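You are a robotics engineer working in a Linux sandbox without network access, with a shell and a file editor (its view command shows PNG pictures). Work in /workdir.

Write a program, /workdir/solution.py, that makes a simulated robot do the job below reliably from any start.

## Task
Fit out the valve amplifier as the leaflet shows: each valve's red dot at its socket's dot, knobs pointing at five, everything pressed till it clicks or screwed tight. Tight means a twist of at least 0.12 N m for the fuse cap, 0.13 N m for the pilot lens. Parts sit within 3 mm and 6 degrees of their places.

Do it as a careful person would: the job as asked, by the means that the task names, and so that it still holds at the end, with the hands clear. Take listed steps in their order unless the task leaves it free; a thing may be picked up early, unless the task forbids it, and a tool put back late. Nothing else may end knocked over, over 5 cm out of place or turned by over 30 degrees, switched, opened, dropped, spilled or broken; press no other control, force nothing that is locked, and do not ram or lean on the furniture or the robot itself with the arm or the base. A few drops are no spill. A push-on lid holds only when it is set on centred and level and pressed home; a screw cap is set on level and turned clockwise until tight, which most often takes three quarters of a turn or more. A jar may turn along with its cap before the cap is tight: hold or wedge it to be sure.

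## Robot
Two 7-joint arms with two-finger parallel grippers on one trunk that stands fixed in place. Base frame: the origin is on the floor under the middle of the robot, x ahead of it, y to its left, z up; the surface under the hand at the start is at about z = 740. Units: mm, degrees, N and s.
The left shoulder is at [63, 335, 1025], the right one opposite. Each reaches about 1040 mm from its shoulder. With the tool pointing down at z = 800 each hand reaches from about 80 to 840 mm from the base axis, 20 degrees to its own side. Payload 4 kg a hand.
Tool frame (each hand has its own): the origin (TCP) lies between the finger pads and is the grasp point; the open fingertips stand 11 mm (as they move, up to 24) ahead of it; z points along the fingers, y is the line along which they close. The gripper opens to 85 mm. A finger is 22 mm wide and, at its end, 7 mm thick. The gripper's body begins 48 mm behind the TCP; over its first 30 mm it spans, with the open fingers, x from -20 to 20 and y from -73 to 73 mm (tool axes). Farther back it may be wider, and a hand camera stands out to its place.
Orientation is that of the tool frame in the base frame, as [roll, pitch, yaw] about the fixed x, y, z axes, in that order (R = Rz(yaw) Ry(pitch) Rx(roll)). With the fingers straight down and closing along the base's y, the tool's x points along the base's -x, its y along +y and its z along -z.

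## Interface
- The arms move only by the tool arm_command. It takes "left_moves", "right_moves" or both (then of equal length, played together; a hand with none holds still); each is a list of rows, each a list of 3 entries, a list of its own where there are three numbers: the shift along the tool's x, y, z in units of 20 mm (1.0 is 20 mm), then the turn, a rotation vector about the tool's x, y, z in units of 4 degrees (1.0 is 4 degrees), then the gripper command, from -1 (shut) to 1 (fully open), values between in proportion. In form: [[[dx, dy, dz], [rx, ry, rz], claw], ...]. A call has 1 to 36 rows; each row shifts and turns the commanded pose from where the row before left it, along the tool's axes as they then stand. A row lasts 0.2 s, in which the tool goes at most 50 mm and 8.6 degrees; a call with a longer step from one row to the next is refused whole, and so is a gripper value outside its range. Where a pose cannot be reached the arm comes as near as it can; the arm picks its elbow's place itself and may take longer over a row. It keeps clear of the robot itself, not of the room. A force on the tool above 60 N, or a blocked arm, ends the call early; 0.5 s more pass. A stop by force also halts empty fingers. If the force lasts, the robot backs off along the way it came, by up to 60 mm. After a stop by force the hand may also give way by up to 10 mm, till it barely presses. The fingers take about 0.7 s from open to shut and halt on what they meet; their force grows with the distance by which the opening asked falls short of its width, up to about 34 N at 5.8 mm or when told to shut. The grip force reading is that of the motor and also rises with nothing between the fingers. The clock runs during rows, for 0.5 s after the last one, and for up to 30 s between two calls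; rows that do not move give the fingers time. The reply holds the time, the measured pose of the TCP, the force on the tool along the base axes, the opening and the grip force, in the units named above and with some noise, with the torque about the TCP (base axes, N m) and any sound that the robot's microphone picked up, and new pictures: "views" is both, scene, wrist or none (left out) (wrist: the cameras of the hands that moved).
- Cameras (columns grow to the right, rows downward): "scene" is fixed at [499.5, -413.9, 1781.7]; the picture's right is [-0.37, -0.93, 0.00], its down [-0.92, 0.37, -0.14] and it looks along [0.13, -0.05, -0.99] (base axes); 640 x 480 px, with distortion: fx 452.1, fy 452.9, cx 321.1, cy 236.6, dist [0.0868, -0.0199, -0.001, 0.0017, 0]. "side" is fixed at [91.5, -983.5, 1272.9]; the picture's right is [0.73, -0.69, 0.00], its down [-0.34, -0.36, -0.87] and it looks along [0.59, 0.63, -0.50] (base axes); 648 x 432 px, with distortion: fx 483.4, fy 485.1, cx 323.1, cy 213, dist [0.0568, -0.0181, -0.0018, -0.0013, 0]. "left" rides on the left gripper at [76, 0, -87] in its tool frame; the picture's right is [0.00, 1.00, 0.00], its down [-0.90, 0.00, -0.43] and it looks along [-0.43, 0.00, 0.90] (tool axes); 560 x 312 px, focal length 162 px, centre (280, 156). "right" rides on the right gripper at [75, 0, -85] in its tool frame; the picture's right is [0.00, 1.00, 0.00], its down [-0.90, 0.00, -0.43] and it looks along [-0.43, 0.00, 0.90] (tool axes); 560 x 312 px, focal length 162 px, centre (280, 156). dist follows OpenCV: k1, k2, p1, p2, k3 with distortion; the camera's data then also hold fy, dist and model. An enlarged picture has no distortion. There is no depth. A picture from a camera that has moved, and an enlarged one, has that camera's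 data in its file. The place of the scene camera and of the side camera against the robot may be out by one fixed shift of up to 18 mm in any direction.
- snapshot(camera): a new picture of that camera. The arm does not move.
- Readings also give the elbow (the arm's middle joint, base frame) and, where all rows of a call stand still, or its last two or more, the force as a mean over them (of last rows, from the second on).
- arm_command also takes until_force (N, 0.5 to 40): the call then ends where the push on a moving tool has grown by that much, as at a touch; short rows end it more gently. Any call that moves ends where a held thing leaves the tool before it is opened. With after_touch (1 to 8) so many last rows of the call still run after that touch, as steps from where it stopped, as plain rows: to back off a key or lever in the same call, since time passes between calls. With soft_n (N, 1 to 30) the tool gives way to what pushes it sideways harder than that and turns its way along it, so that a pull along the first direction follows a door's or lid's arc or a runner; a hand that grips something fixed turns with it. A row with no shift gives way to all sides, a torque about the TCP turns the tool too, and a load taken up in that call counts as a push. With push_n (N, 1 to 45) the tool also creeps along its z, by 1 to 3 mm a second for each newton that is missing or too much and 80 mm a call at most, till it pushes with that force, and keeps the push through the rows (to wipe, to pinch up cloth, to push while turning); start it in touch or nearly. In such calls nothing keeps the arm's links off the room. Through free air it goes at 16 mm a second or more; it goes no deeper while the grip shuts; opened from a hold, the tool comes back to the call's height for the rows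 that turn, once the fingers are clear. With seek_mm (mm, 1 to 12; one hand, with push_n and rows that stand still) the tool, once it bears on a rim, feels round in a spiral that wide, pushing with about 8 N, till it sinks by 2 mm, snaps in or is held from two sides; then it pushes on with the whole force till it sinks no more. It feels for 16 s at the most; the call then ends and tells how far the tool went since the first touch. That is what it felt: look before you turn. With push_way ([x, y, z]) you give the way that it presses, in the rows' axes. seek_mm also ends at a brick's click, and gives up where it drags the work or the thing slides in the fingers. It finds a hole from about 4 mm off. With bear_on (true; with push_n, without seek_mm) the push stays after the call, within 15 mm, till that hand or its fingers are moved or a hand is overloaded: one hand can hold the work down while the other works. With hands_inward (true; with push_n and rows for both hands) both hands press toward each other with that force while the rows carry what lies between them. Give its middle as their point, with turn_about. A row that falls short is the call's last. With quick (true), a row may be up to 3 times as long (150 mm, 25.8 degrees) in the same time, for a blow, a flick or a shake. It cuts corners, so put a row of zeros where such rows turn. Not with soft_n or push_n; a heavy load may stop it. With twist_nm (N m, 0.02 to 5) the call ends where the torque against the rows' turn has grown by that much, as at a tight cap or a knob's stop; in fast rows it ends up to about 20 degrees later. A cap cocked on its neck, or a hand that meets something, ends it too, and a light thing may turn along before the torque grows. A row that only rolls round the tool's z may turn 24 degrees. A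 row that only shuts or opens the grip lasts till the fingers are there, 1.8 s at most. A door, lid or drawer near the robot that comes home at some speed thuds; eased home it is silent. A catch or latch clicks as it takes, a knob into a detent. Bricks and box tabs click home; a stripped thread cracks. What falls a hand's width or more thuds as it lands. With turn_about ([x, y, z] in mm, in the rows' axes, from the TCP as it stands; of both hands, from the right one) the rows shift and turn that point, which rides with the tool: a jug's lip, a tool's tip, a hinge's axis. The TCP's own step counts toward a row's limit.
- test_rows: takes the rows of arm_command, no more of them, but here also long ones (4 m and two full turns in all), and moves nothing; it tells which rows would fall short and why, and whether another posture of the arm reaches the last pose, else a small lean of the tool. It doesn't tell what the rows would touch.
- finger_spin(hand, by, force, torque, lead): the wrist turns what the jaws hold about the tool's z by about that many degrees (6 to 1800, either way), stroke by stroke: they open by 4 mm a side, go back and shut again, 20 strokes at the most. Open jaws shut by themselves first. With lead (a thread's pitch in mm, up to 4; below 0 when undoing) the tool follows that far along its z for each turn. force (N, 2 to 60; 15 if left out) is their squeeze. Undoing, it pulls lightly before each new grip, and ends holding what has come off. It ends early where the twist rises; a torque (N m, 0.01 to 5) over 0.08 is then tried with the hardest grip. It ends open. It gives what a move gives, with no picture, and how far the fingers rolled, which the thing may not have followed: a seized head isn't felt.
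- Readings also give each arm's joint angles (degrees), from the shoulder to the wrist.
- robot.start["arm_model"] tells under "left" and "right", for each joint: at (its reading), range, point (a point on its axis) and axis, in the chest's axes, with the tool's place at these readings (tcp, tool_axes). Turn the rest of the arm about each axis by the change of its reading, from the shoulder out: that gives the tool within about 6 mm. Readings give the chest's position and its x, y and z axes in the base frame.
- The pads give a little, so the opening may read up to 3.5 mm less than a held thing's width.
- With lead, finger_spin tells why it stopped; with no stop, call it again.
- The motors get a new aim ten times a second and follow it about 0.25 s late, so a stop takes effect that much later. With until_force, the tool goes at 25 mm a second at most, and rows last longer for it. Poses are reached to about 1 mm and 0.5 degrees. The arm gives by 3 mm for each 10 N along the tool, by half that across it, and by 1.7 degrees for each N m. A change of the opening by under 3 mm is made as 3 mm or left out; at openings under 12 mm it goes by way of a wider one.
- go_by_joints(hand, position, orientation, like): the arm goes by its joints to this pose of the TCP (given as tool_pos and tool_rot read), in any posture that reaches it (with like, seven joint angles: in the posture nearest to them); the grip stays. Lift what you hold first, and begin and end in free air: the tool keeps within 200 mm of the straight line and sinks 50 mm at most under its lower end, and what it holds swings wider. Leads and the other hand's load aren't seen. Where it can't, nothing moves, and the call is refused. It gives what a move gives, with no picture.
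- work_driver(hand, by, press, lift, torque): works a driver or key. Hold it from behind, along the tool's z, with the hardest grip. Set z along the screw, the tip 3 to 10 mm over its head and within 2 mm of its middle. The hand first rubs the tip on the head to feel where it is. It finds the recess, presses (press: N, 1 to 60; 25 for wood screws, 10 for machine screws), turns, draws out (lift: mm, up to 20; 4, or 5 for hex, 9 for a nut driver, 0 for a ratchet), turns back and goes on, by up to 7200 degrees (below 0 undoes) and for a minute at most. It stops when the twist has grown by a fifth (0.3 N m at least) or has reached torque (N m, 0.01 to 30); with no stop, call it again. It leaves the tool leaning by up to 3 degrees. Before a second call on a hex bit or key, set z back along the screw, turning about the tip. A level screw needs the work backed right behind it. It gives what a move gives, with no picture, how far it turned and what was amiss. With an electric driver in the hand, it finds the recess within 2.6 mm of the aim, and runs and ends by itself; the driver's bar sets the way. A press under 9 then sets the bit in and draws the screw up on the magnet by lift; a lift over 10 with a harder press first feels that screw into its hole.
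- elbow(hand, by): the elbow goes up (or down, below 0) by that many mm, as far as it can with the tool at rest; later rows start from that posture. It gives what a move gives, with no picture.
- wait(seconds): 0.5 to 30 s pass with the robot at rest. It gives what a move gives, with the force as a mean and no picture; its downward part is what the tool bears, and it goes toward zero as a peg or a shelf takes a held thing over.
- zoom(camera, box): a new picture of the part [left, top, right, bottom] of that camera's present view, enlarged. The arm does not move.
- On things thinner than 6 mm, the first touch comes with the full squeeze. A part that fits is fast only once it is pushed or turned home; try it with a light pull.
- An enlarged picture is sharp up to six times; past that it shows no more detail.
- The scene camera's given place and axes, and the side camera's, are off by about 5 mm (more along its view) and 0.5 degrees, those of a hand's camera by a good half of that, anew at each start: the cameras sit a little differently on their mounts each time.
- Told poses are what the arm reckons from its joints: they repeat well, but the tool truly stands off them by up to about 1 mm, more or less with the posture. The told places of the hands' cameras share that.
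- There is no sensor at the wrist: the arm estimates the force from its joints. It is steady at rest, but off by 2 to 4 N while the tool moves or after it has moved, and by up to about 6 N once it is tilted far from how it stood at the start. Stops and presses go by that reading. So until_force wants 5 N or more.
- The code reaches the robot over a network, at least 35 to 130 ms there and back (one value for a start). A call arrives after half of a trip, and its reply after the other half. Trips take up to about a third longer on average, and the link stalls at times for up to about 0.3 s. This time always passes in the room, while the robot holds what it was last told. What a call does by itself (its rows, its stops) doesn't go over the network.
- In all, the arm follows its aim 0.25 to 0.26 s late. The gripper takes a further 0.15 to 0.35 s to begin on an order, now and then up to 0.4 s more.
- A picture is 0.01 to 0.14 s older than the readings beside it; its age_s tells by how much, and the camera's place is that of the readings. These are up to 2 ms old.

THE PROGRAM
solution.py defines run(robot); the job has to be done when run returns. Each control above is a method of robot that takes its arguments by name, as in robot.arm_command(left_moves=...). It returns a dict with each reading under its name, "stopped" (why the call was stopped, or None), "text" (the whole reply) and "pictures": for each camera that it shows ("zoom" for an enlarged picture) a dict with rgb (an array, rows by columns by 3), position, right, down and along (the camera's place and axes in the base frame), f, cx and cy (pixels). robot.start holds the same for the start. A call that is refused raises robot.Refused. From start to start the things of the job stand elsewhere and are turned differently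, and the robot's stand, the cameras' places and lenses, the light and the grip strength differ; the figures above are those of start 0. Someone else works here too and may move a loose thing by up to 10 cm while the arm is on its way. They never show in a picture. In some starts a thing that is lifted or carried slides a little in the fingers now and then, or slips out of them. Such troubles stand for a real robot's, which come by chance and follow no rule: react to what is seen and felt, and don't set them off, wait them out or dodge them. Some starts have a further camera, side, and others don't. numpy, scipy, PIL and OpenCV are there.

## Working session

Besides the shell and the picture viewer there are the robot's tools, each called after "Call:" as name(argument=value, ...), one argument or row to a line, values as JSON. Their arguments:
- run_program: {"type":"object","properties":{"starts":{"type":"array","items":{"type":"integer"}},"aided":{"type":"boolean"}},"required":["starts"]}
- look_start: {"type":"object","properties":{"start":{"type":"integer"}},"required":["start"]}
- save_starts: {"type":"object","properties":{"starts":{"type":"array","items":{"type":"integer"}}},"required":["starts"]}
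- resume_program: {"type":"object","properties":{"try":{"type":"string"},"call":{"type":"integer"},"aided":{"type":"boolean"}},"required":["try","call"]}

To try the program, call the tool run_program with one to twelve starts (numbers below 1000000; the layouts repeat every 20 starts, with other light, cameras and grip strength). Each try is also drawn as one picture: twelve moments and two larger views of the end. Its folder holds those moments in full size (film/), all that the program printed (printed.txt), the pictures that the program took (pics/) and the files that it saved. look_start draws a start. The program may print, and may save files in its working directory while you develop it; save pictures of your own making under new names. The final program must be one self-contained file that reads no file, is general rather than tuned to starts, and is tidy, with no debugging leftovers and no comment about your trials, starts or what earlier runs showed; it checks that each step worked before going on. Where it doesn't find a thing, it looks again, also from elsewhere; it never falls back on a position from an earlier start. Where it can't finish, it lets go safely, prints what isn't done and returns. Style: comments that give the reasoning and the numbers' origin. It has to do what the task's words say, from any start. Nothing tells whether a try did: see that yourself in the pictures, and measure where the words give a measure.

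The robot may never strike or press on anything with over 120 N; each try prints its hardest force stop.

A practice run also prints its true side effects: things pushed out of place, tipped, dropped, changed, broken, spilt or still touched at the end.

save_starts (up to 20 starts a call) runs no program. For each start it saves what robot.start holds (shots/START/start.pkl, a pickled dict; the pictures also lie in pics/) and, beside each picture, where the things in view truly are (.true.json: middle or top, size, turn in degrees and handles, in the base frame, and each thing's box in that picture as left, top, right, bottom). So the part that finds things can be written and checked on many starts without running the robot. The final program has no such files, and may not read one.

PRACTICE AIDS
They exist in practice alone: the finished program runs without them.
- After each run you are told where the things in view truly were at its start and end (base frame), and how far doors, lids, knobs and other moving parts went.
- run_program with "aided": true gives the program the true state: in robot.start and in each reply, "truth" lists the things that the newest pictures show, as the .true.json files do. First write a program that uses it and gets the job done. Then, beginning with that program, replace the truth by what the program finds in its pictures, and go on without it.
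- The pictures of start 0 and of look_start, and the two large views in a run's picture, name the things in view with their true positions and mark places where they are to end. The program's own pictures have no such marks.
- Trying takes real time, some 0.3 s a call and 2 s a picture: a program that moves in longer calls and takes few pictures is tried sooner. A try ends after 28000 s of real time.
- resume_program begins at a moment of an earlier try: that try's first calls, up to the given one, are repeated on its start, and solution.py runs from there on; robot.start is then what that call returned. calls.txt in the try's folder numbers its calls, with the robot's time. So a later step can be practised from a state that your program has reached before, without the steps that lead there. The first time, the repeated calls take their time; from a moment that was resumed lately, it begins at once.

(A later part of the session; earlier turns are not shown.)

View /workdir/v/a.png

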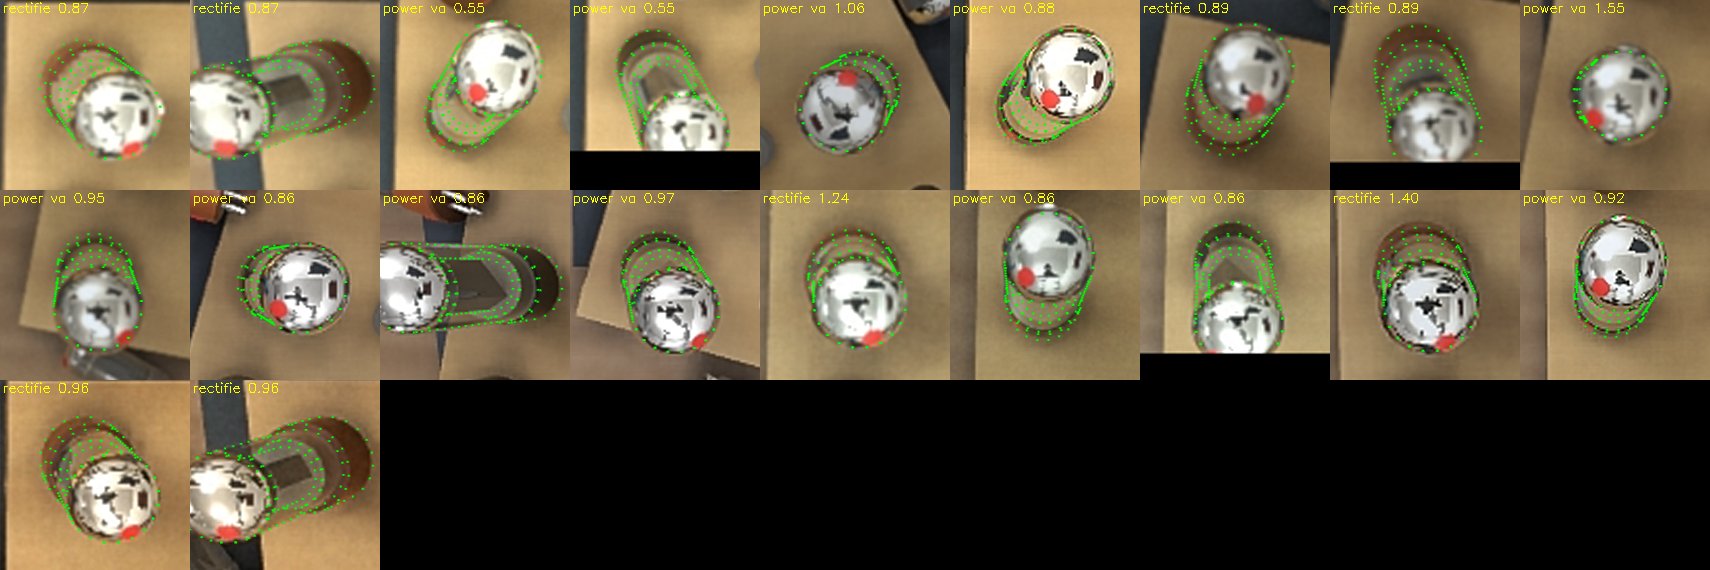

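```bash
cd /workdir && ls && wc -l src/* && cat src/00_head.py src/10_base.py src/20_shapes.py
```

```text
b.sh
dev
exp
mk.sh
mont.py
pics
rect.py
runs
shots
solution.py
src
start0
v
   15 src/00_head.py
   61 src/10_base.py
  153 src/20_shapes.py
   48 src/25_parts.py
  170 src/30_pictures.py
  194 src/40_bench.py
   49 src/45_relief.py
  133 src/50_arm.py
   74 src/55_holds.py
  153 src/60_looking.py
 1050 total
"""Fits out the valve amplifier with the right arm, in the leaflet's order.

Every thing is a small model of convex solids. The same models are matched to the hand camera's
pictures, tell what hides what, and make a height map that the hand is kept above.
Units: mm, degrees, N.
"""
import collections
import functools
import itertools

import cv2
import numpy as np
from scipy import ndimage
from scipy.optimize import least_squares
from scipy.spatial.transform import Rotation
UP = np.array([0.0, 0.0, 1.0])


class Trouble(Exception):
    """A step did not work; the caller looks again and tries once more."""


def vec(*values):
    return np.array(values, float)


def unit(v):
    return v / (np.linalg.norm(v, axis=-1, keepdims=True) + 1e-12)


def ramp(x, low, high):
    return np.clip((x - low) / (high - low), 0, 1)


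def turn(axis, degrees):
    return Rotation.from_rotvec(unit(np.asarray(axis, float)) * np.radians(degrees)).as_matrix()


def level(azimuth):
    """The level unit vector (or vectors) with this azimuth."""
    a = np.radians(azimuth)
    return np.stack([np.cos(a), np.sin(a), 0 * a], -1)


def azimuth_of(v):
    return np.degrees(np.arctan2(v[1], v[0]))


def wrap(degrees, about=0.0):
    return (degrees - about + 180) % 360 - 180 + about


def angle_between(a, b):
    return np.degrees(np.arccos(np.clip(unit(a) @ unit(b), -1, 1)))


def grid(*ranges):
    """All combinations of the given values, one to a row."""
    return np.stack(np.meshgrid(*ranges, indexing="ij"), -1).reshape(-1, len(ranges)).astype(float)


def attitude(heading, pitch=0.0, roll=0.0):
    """The tool's axes. With pitch and roll zero the fingers point down and the camera is on the
    side of `heading`. Pitch swings the fingers toward that side and keeps the closing line level;
    roll tips the closing line."""
    angles = np.stack(np.broadcast_arrays(heading, roll, np.negative(pitch)), -1)
    turnings = Rotation.from_euler("ZXY", angles.reshape(-1, 3), degrees=True).as_matrix()
    return turnings.reshape(*angles.shape, 3) * [1, -1, -1]


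def angles_of(axes):
    """Heading, pitch and roll: the inverse of attitude()."""
    heading = azimuth_of(axes[:, 1]) + 90
    roll = -np.degrees(np.arcsin(np.clip(axes[2, 1], -1, 1)))
    fingers = (turn(UP, heading) @ turn([1, 0, 0], roll)).T @ axes[:, 2]
    return vec(wrap(heading), np.degrees(np.arctan2(fingers[0], -fingers[2])), roll)
# ---------------------------------------------------------------- shapes

COLOURS = ("grey", "smoky", "bright", "pale", "black", "white", "red", "green", "brown", "pine", "gold", "glint")
SHINY = COLOURS[:4]  # seen at a slant, these only mirror or let through what is around them


def spread(length, step):
    """Fractions at the middles of equal pieces of about `step`."""
    n = max(1, round(length / step))
    return (np.arange(n) + 0.5) / n


class Solid:
    """A convex stack of polygons, with sample points on its skin and its edges. The colours are
    those of the bottom, of each band and of the top; None where the look can't be foretold."""

    def __init__(self, rings, colours, step, clear=False):
        self.corners, self.colours, self.clear = np.concatenate(rings), colours, clear
        n = len(rings[0])
        lid = unit(rings[-1].mean(0) - rings[0].mean(0))
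        # The bottom and the top are bands that shrink to a point.
        rings = [0 * rings[0] + rings[0].mean(0), *rings, 0 * rings[-1] + rings[-1].mean(0)]
        normals, offsets, skin, edges = [], [], [], []
        for band, (low, high) in enumerate(zip(rings, rings[1:])):
            low2, high2 = np.roll(low, -1, 0), np.roll(high, -1, 0)
            cap = band in (0, len(colours) - 1)
            normals.append(np.tile(lid if band else -lid, (n, 1)) if cap else unit(np.cross(high2 - low, high - low2)))
            offsets.append(np.sum(normals[-1] * low, 1))
            rise = spread(np.linalg.norm(high - low, axis=1).mean(), step)[:, None]
            for i in range(n):
                face, up = band * n + i, high[i] - low[i]
                across = spread(max(np.linalg.norm(low2[i] - low[i]), np.linalg.norm(high2[i] - high[i])), step)
                da, db = (low2[i] - low[i]) / len(across), (high2[i] - high[i]) / len(across)
                for s in across * len(across):
                    a, b = low[i] + s * da, high[i] + s * db
                    area = np.linalg.norm(np.cross(da + rise * (db - da), b - a), axis=1) / len(rise)
                    skin.append(np.c_[a + rise * (b - a), area, 0 * area + face, 0 * area + band])
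                    edges += [[*a, *da, face, face - n]] if band else []
                edges += [] if cap else [[*(low[i] + t * up), *up / len(rise), face, band * n + (i - 1) % n] for t in rise]
        self.normals, self.offsets = np.concatenate(normals), np.concatenate(offsets)
        self.skin, self.edges = np.concatenate(skin), np.array(edges)
        self.faces = self.edges[:, 6:].astype(int)
        self.sharp = np.prod(self.normals[self.faces], 1).sum(1) < 0.8
        self.planes = np.c_[self.normals, self.offsets][n - 1:1 - n]

    def crossing(self, points, ways):
        """Where the lines point + t * way enter and leave; they miss where that is out of order."""
        slope = ways @ self.planes[:, :3].T
        t = (self.planes[:, 3] - points @ self.planes[:, :3].T) / np.where(np.abs(slope) < 1e-9, 1e-9, slope)
        return np.where(slope <= -1e-9, t, -1e9).max(1), np.where(slope > -1e-9, t, 1e9).min(1)


def lathe(outline, colours, at=(0, 0), clear=False):
    """A round solid from (height, radius) pairs."""
    rings = [level(np.arange(20) * 18.0) * radius + [*at, height] for height, radius in outline]
    return Solid(rings, colours, np.clip(outline[0][1] / 3.5, 1.5, 8), clear)


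def drum(low, high, radius, side=None, top=None, bottom=None, **how):
    return lathe([(low, radius), (high, radius)], (bottom, side, top), **how)


def prism(polygon, zs, side=None, top=None, step=8.0):
    return Solid([np.c_[polygon, [z] * len(polygon)] for z in zs], (None, side, top), step)


def block(xs, ys, zs, side=None, top=None, step=8.0):
    (x0, x1), (y0, y1) = sorted(xs), sorted(ys)
    return prism([(x0, y0), (x1, y0), (x1, y1), (x0, y1)], zs, side, top, step)


class Shape:
    """Solids in a frame of their own: the origin is the middle of the foot, z the upright axis."""

    def __init__(self, name, *solids, turned=True, droop=0.0, dot=None):
        self.name, self.solids = name, solids
        self.turned = turned  # it looks the same from all round
        self.droop = droop  # lying, its top end is lower by this angle
        self.dot = dot  # radius and height of a valve's red dot on its side
        corners = np.concatenate([s.corners for s in solids])
        self.length = corners[:, 2].max()
        self.radius = np.linalg.norm(corners[:, :2], axis=1).max()
        self.size = np.linalg.norm(corners - UP * self.length / 2, axis=1).max()
        self.hull = np.concatenate([s.edges[:, :3] for s in solids] + [s.skin[:, :3] for s in solids])

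    def hides(self, points, eye, own=False):
        ways = unit(eye - points)
        hidden = np.zeros(len(points), bool)
        for solid in self.solids:
            if not (own and solid.clear):
                enter, leave = solid.crossing(points, ways)
                hidden |= (leave > np.maximum(enter, 0) + 1.5) & (enter < np.linalg.norm(eye - points, axis=1))
        return hidden

    def seen_from(self, eye):
        """The skin (point, colour, weight) and the edges (point, way across, weight) in sight. A
        band weighs as the root of its apparent area, so that small marks have a say too."""
        skin, edges = [np.zeros((0, 5))], []
        for solid in self.solids:
            slant = np.sum(solid.normals[solid.skin[:, 4].astype(int)] * unit(eye - solid.skin[:, :3]), 1)
            for band, colour in enumerate(solid.colours):
                area = solid.skin[:, 3] * slant * (ramp(slant, 0.45, 0.8) if colour in SHINY else 1)
                chosen = np.flatnonzero((solid.skin[:, 5] == band) & (area > 0)) if colour else []
                if len(chosen):
                    chosen = chosen[~self.hides(solid.skin[chosen, :3], eye, True)]
                    weight = area[chosen] / np.sqrt(area[chosen].sum() + 20)
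                    skin.append(np.c_[solid.skin[chosen, :3], np.full(len(chosen), COLOURS.index(colour)), weight])
            one, other = (solid.normals @ eye > solid.offsets)[solid.faces].T
            shown = solid.edges[(one != other) | (one & solid.sharp & (not solid.clear))]
            across = np.cross(shown[:, 3:6], unit(eye - shown[:, :3]))
            edges.append(np.c_[shown[:, :3], unit(across), np.linalg.norm(across, axis=1)])
        edges = np.concatenate(edges)
        return np.concatenate(skin), edges[~self.hides(edges[:, :3], eye, True)]


class Thing:
    """A shape at a place. The x axis points to a valve's dot, or along a knob's pointer."""

    def __init__(self, shape, foot, axes):
        self.shape, self.foot, self.axes = shape, foot, axes
        self.score, self.views = 0.0, []  # how well it matches, and the close pictures of it as it stands

    @property
    def middle(self):
        return self.at(UP * self.shape.length / 2)

    @property
    def top(self):
        return self.at(UP * self.shape.length)

    @property
    def standing(self):
        return self.axes[2, 2] > 0.7

    @property
    def yaw(self):
        return azimuth_of(self.axes[:, 0])

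    def at(self, local):
        return self.foot + local @ self.axes.T

    def local(self, points):
        return (points - self.foot) @ self.axes

    def moved(self, shift, turning=np.eye(3)):
        return Thing(self.shape, self.middle + shift + turning @ (self.foot - self.middle), turning @ self.axes)

    def hides(self, points, eye):
        ways = unit(points - eye)
        near = np.linalg.norm(np.cross(ways, self.middle - eye), axis=1) < self.shape.size
        if near.any():
            near[near] = self.shape.hides(self.local(points[near]), self.local(eye))
        return near
```

```bash
cd /workdir && cat src/25_parts.py src/30_pictures.py
```

```text
# ---------------------------------------------------------------- the kit
# Sizes were measured on enlarged pictures of the parts, to about half a millimetre.


def valve(name, base, radius, length, micas, droop, dot):
    """Pins and base, clear glass, gold rods up to the grey anode between two mica discs, a mirrored dome."""
    start, shoulder = base[-1].corners[:, 2].max(), length - 0.55 * radius
    dome = [(shoulder + 0.55 * radius * np.sin(a), radius * np.cos(a)) for a in (0, 0.45, 0.9, 1.35)]
    return Shape(name, *base, drum(start, shoulder, radius, clear=True), drum(start + 1, micas[0] - 1.5, 2.8, "gold"),
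                 drum(*micas, 0.68 * radius, "smoky"), *[drum(h - 0.5, h + 0.5, radius - 2.2, "glint") for h in micas],
                 lathe(dome, (None, None, "grey", "bright", "grey")), droop=droop, dot=dot)


RECTIFIER = valve("rectifier valve", [drum(0, 12, 9.5), drum(12, 31, 16.5, "brown")], 14.5, 86, (41.5, 70.5), 3.5, (16.5, 22))
POWER = valve("power valve", [drum(0, 12, 9.5), drum(12, 31, 16.5, "black")], 15.5, 100, (41.5, 83.5), 2, (16.5, 22))
PREAMP = valve("preamp valve", [drum(0, 7, 6.2)], 10.5, 56, (16.8, 44.3), 1, (10.5, 29.5))
CAN = Shape("shield can", drum(0, 56, 14.5, "bright", "bright"))
BULB = Shape("pilot bulb", drum(0, 10, 4.4),
             lathe([(10, 4.4), (15, 5.2), (20, 4.8), (23.5, 3.2), (25, 1)], (None, *["white"] * 5)))
FUSE = Shape("fuse", drum(0, 6, 3.1, "pale"), drum(6, 26, 3, clear=True), drum(26, 32, 3.1, "pale", "pale"))
LENS = Shape("pilot lens", drum(0, 12, 9.5, "grey"), lathe([(12, 9.5), (25, 9.5), (29, 5.5)], (None, *["green"] * 3)))
CAP = Shape("fuse cap", drum(0, 20.5, 9.7, "black", "black"))
KNOB = Shape("knob", drum(0, 7, 10.7, "red", "red"),
             prism([(-15.5, -5), (-3, -5.75), (16, -1.5), (16, 1.5), (-3, 5.75), (-15.5, 5)], (7, 21), "red", "red", 2),
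             block((-2, 15), (-1, 1), (21, 21.2), None, "white", 1.5), turned=False)
RACK = Shape("valve rack", block((-91, 91), (-56, 56), (0, 22), None, "pine"), turned=False)
STAND = Shape("rail stand", block((-40.5, 40.5), (-63, 63), (0, 20), None, "pine"), turned=False)
FUSE_BLOCK = Shape("fuse block", block((-48.5, 48.5), (-20, 20), (0, 16), None, "pine", 5), turned=False)

# A rail hangs from its level bar; its legs are 96 apart. Its x axis lies along the bar.
RAIL = Shape("guard rail", *[drum(0, 130, 4, at=(x, 0)) for x in (-48, 48)],
             Solid([np.c_[[x] * 20, level(np.arange(20) * 18.0)[:, :2] * 4 + [0, 136]] for x in (-42, 42)],
                   (None, "bright", None), 3), *[block((x - 5, x + 5), (-4, 4), (128, 138)) for x in (-47, 47)], turned=False)

PLATE = 53.5  # the chassis plate above the bench
# Places on the plate, from its middle: x to the rear, y to the left.
OCTAL_SOCKETS = [(55, 47), (55, -4), (55, -55)]
NOVAL_SOCKETS = [(-6, 20), (-6, -32), (-6, -84)]
SOCKET_DOTS = np.array([(x - 25.5, y, 0) for x, y in OCTAL_SOCKETS] + [(x - 20, y, 0) for x, y in NOVAL_SOCKETS])
FUSE_HOLDER, PILOT_HOLDER = (-12, 100), (-62, 100)
SHAFTS = [(-65, 30), (-65, -35), (-65, -100)]
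RAIL_PLACES = [(0, 167), (0, -167)]
CHASSIS = Shape("chassis", block((-95, 95), (-180, 180), (-PLATE, 0), step=40),
                block((27, 88), (82, 154), (0, 62), step=40), block((30, 88), (-154, -92), (0, 56), step=40),
                *[drum(0, 12.8, 16.5, at=p) for p in OCTAL_SOCKETS], *[drum(0, 14.3, 12, at=p) for p in NOVAL_SOCKETS],
                drum(0, 8, 11, at=FUSE_HOLDER), drum(0, 8.5, 11, at=PILOT_HOLDER), *[drum(0, 15, 5, at=p) for p in SHAFTS])
# The ledge behind the chassis and the leaflet on it, in the chassis' frame.
LEDGE = Shape("ledge", block((128, 250), (-700, 700), (-PLATE, 30), step=200), block((145, 250), (-230, 220), (30, 200), step=200))
# ---------------------------------------------------------------- pictures


class Camera:
    """What is learnt about the hand camera at the start: how it truly sits on its mount (a shift,
    and a turn in hundredths of a radian, along its own axes) and what it shows for neutral grey."""

    def __init__(self):
        self.error = np.zeros(6)
        self.neutral = vec(150, 150, 150)


class Picture:
    def __init__(self, data, camera, hand=None):
        self.rgb, self.f = data["rgb"], data["f"]
        self.centre = vec(data["cx"], data["cy"]) - 0.5  # array indices count from a pixel's middle
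        self.told_eye = np.array(data["position"], float)
        self.told_axes = Rotation.from_matrix(np.c_[data["right"], data["down"], data["along"]]).as_matrix()
        self.camera, self.hand, self.layers = camera, hand, None
        self.correct(camera.error)
        self.grain = np.clip((self.eye[2] - 760) / max(-self.axes[2, 2], 0.5) / self.f, 0.1, 2)  # mm to a pixel

    def correct(self, error):
        self.eye = self.told_eye + self.told_axes @ error[:3]
        self.axes = self.told_axes @ Rotation.from_rotvec(error[3:] / 100).as_matrix()

    def pixels(self, points):
        q = (points - self.eye) @ self.axes
        return (self.f * q[..., :2] / np.maximum(q[..., 2:], 1) + self.centre).astype(np.float32)

    def on_level(self, pixels, z):
        ways = np.c_[(pixels - self.centre) / self.f, np.ones(len(pixels))] @ self.axes.T
        return self.eye + ways * (z - self.eye[2]) / ways[:, 2:]

    def holds(self, points, border=2):
        pixels = self.pixels(points)
        return np.all((pixels > border) & (pixels < vec(*self.rgb.shape[1::-1]) - 1 - border), -1)

    def shows(self, points, others=()):
        shown = self.holds(points)
        for thing in [*others, self.hand] if self.hand else others:
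            shown[shown] = ~thing.hides(points[shown], self.eye)
        return shown

    def prepare(self):
        """Lightness and two colour ratios as logarithms, which shade and exposure hardly change;
        from them, how well each pixel fits each of COLOURS, from -1 to 1."""
        if self.layers is not None:
            return
        rgb = cv2.GaussianBlur(self.rgb.astype(np.float32), (0, 0), 0.7)
        s = np.log((rgb + 3) / self.camera.neutral).astype(np.float32)
        unclipped = 1 - ramp(rgb.min(2), 205, 235)
        light, a, b = s.mean(2), (s[..., 0] - s[..., 1]) * unclipped, (s[..., 2] - s[..., 1]) * unclipped
        grey, pale = 1 - ramp(np.hypot(a, b), 0.06, 0.125), 1 - ramp(np.hypot(a, b), 0.16, 0.32)
        self.tone = np.dstack([light, a, b])
        red = ramp(a + 1.5 * np.minimum(b, 0), 0.22, 0.42)  # a valve's dot speaks neither for it nor against
        self.layers = 2 * np.concatenate([
            grey + red / 2,
            grey * ramp(light, -1.35, -1.05) * (1 - ramp(light, -0.1, 0.3)) + red / 2,
            grey * ramp(light, -0.6, -0.25) + red / 2,
            pale * ramp(light, -0.8, -0.5),
            (1 - ramp(np.hypot(a - 0.03, b + 0.03), 0.09, 0.15)) * (1 - ramp(light, -0.75, -0.45)),
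            pale * ramp(light, -0.35, -0.05),
            red,
            ramp(-a, 0.2, 0.5),
            ramp(a, 0.3, 0.4) * (1 - ramp(a + 1.5 * b, 0.3, 0.5)) * ramp(b, -0.6, -0.45),
            ramp(-a - b, 0.055, 0.1) * (1 - ramp(a, 0.28, 0.36)) * ramp(a, 0.07, 0.12),
            ramp(-b, 0.04, 0.14),
            ramp(light - cv2.GaussianBlur(light, (0, 0), 2.5 / self.grain), 0.02, 0.15)]).astype(np.float32) - 1

    def likeness(self, points, colours):
        self.prepare()
        pixels = self.pixels(points).reshape(-1, points.shape[-2], 2)
        pixels[..., 1] = np.clip(pixels[..., 1], 0, len(self.rgb) - 1) + colours * len(self.rgb)
        return cv2.remap(self.layers, pixels, None, cv2.INTER_LINEAR).reshape(points.shape[:-1])

    def tones(self, points):
        self.prepare()
        pixels = self.pixels(points).reshape(-1, points.shape[-2], 2)
        return cv2.remap(self.tone, pixels, None, cv2.INTER_LINEAR, borderMode=cv2.BORDER_REPLICATE).reshape(points.shape)


class Sight:
    """What one picture should show of a thing, and how well it does."""

    def __init__(self, thing, picture, others):
        self.picture = picture
        skin, edges = thing.shape.seen_from(thing.local(picture.eye))
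        self.skin = skin[picture.shows(thing.at(skin[:, :3]), others)]
        self.edges = edges[picture.shows(thing.at(edges[:, :3]), others)]
        self.share = self.skin[:, 4].sum() / (skin[:, 4].sum() + 1e-9) if len(self.edges) else 0.0
        self.pixel = np.linalg.norm(thing.middle - picture.eye) / picture.f

    def scores(self, feet, axes, blur):
        """For each trial pose: the colours' fit (-1 to 1) plus the contrast across the edges (0 to 1)."""
        def placed(local):
            return feet[:, None] + local @ axes.transpose(0, 2, 1)

        colours = self.picture.likeness(placed(self.skin[:, :3]), self.skin[:, 3])
        reach = self.edges[:, 3:6] * max(self.pixel, blur)
        jump = self.picture.tones(placed(self.edges[:, :3] + reach)) - self.picture.tones(placed(self.edges[:, :3] - reach))
        contrast = np.tanh(np.linalg.norm(jump * np.float32([1.5, 4, 4]), axis=-1))
        return np.average(colours, 1, self.skin[:, 4]) + np.average(contrast, 1, self.edges[:, 6])


def freedoms_of(thing, height=False):
    """The ways in which a thing at rest can be off: rows of a shift and a turn."""
    rows = [0, 1] + [2] * height
    if not thing.standing or not thing.shape.turned:
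        rows.append(5)
    return np.eye(6)[rows]


def fit(thing, pictures, others=(), freedoms=None, step=2.0, finest=0.12):
    """The thing, moved to where it matches the pictures best: a pattern search with shrinking
    steps. A turn counts by how far it moves the thing's ends."""
    freedoms = freedoms_of(thing) if freedoms is None else freedoms
    pattern = grid(*[(0, -1, 1)] * len(freedoms)) @ freedoms
    sights = None
    for _ in range(40):
        if sights is None:
            sights = [s for s in (Sight(thing, p, others) for p in pictures) if s.share > 0.15]
        if not sights:
            thing = thing.moved(0)
            thing.score = -1.0
            break
        turnings = Rotation.from_rotvec(pattern[:, 3:] * step / thing.shape.size).as_matrix()
        feet = thing.middle + pattern[:, :3] * step + turnings @ (thing.foot - thing.middle)
        axes = turnings @ thing.axes
        scores = np.average([s.scores(feet, axes, 0.6 * step) for s in sights], 0, [s.share for s in sights])
        best = int(np.argmax(scores))
        thing = Thing(thing.shape, feet[best], axes[best])
        thing.score = scores[best]
        if best == 0:
            if step <= finest * 1.1:
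                break
            step /= 2
            sights = None if 0.4 < step <= 0.8 else sights
    return thing


def with_dot(part, pictures, others=()):
    """The standing valve, turned so that its x axis points to its red dots: one on the dome at two
    thirds of the glass' radius, one on its side. None if neither shows."""
    shape, around = part.shape, level(np.arange(360.0))
    glass = np.linalg.norm(shape.solids[-1].corners[0, :2])
    dots = [(0.66 * glass, shape.length - 0.13 * glass, 0.42, 0.91), (*shape.dot, 1.0, 0.0)]
    found = np.zeros(3)
    for picture in pictures:
        for radius, height, outward, upward in dots:
            middles = part.at(around * radius + UP * height)
            slant = np.sum((around * outward + UP * upward) @ part.axes.T * unit(picture.eye - middles), 1)
            strips = middles[:, None] + np.linspace(-3, 3, 7)[:, None] * ((UP * outward - around * upward) @ part.axes.T)[:, None]
            red = (picture.likeness(strips, np.full(7, COLOURS.index("red"))).mean(1) + 1) / 2 * picture.shows(middles, others)
            peak = np.argmax(red * (slant > 0.3))
            if slant[peak] > 0.3 and red[peak] > 0.5 and red[peak] - red[[peak - 70, peak - 290]].max() > 0.35:
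                near = around @ around[peak] > np.cos(5.5 / radius)  # a dot is 7 mm wide
                found += unit(red[near] @ around[near]) * (slant[peak] * radius) ** 2
    if not found.any():
        return None
    return part.moved(0, turn(part.axes[:, 2], azimuth_of(found)))


def open_end_first(can, picture):
    """Whether the end of the lying can that faces the camera is the open one. That is black all
    over; the closed end mirrors the bench round a small hole, and is lighter there than in it."""
    end = UP * can.shape.length * (can.local(picture.eye)[2] > 0)
    ring = level(np.arange(0, 360.0, 15))
    hole, face = (np.median(picture.tones(can.at(end + ring * radius))[:, 0]) for radius in (2, 9.5))
    return face, hole
```

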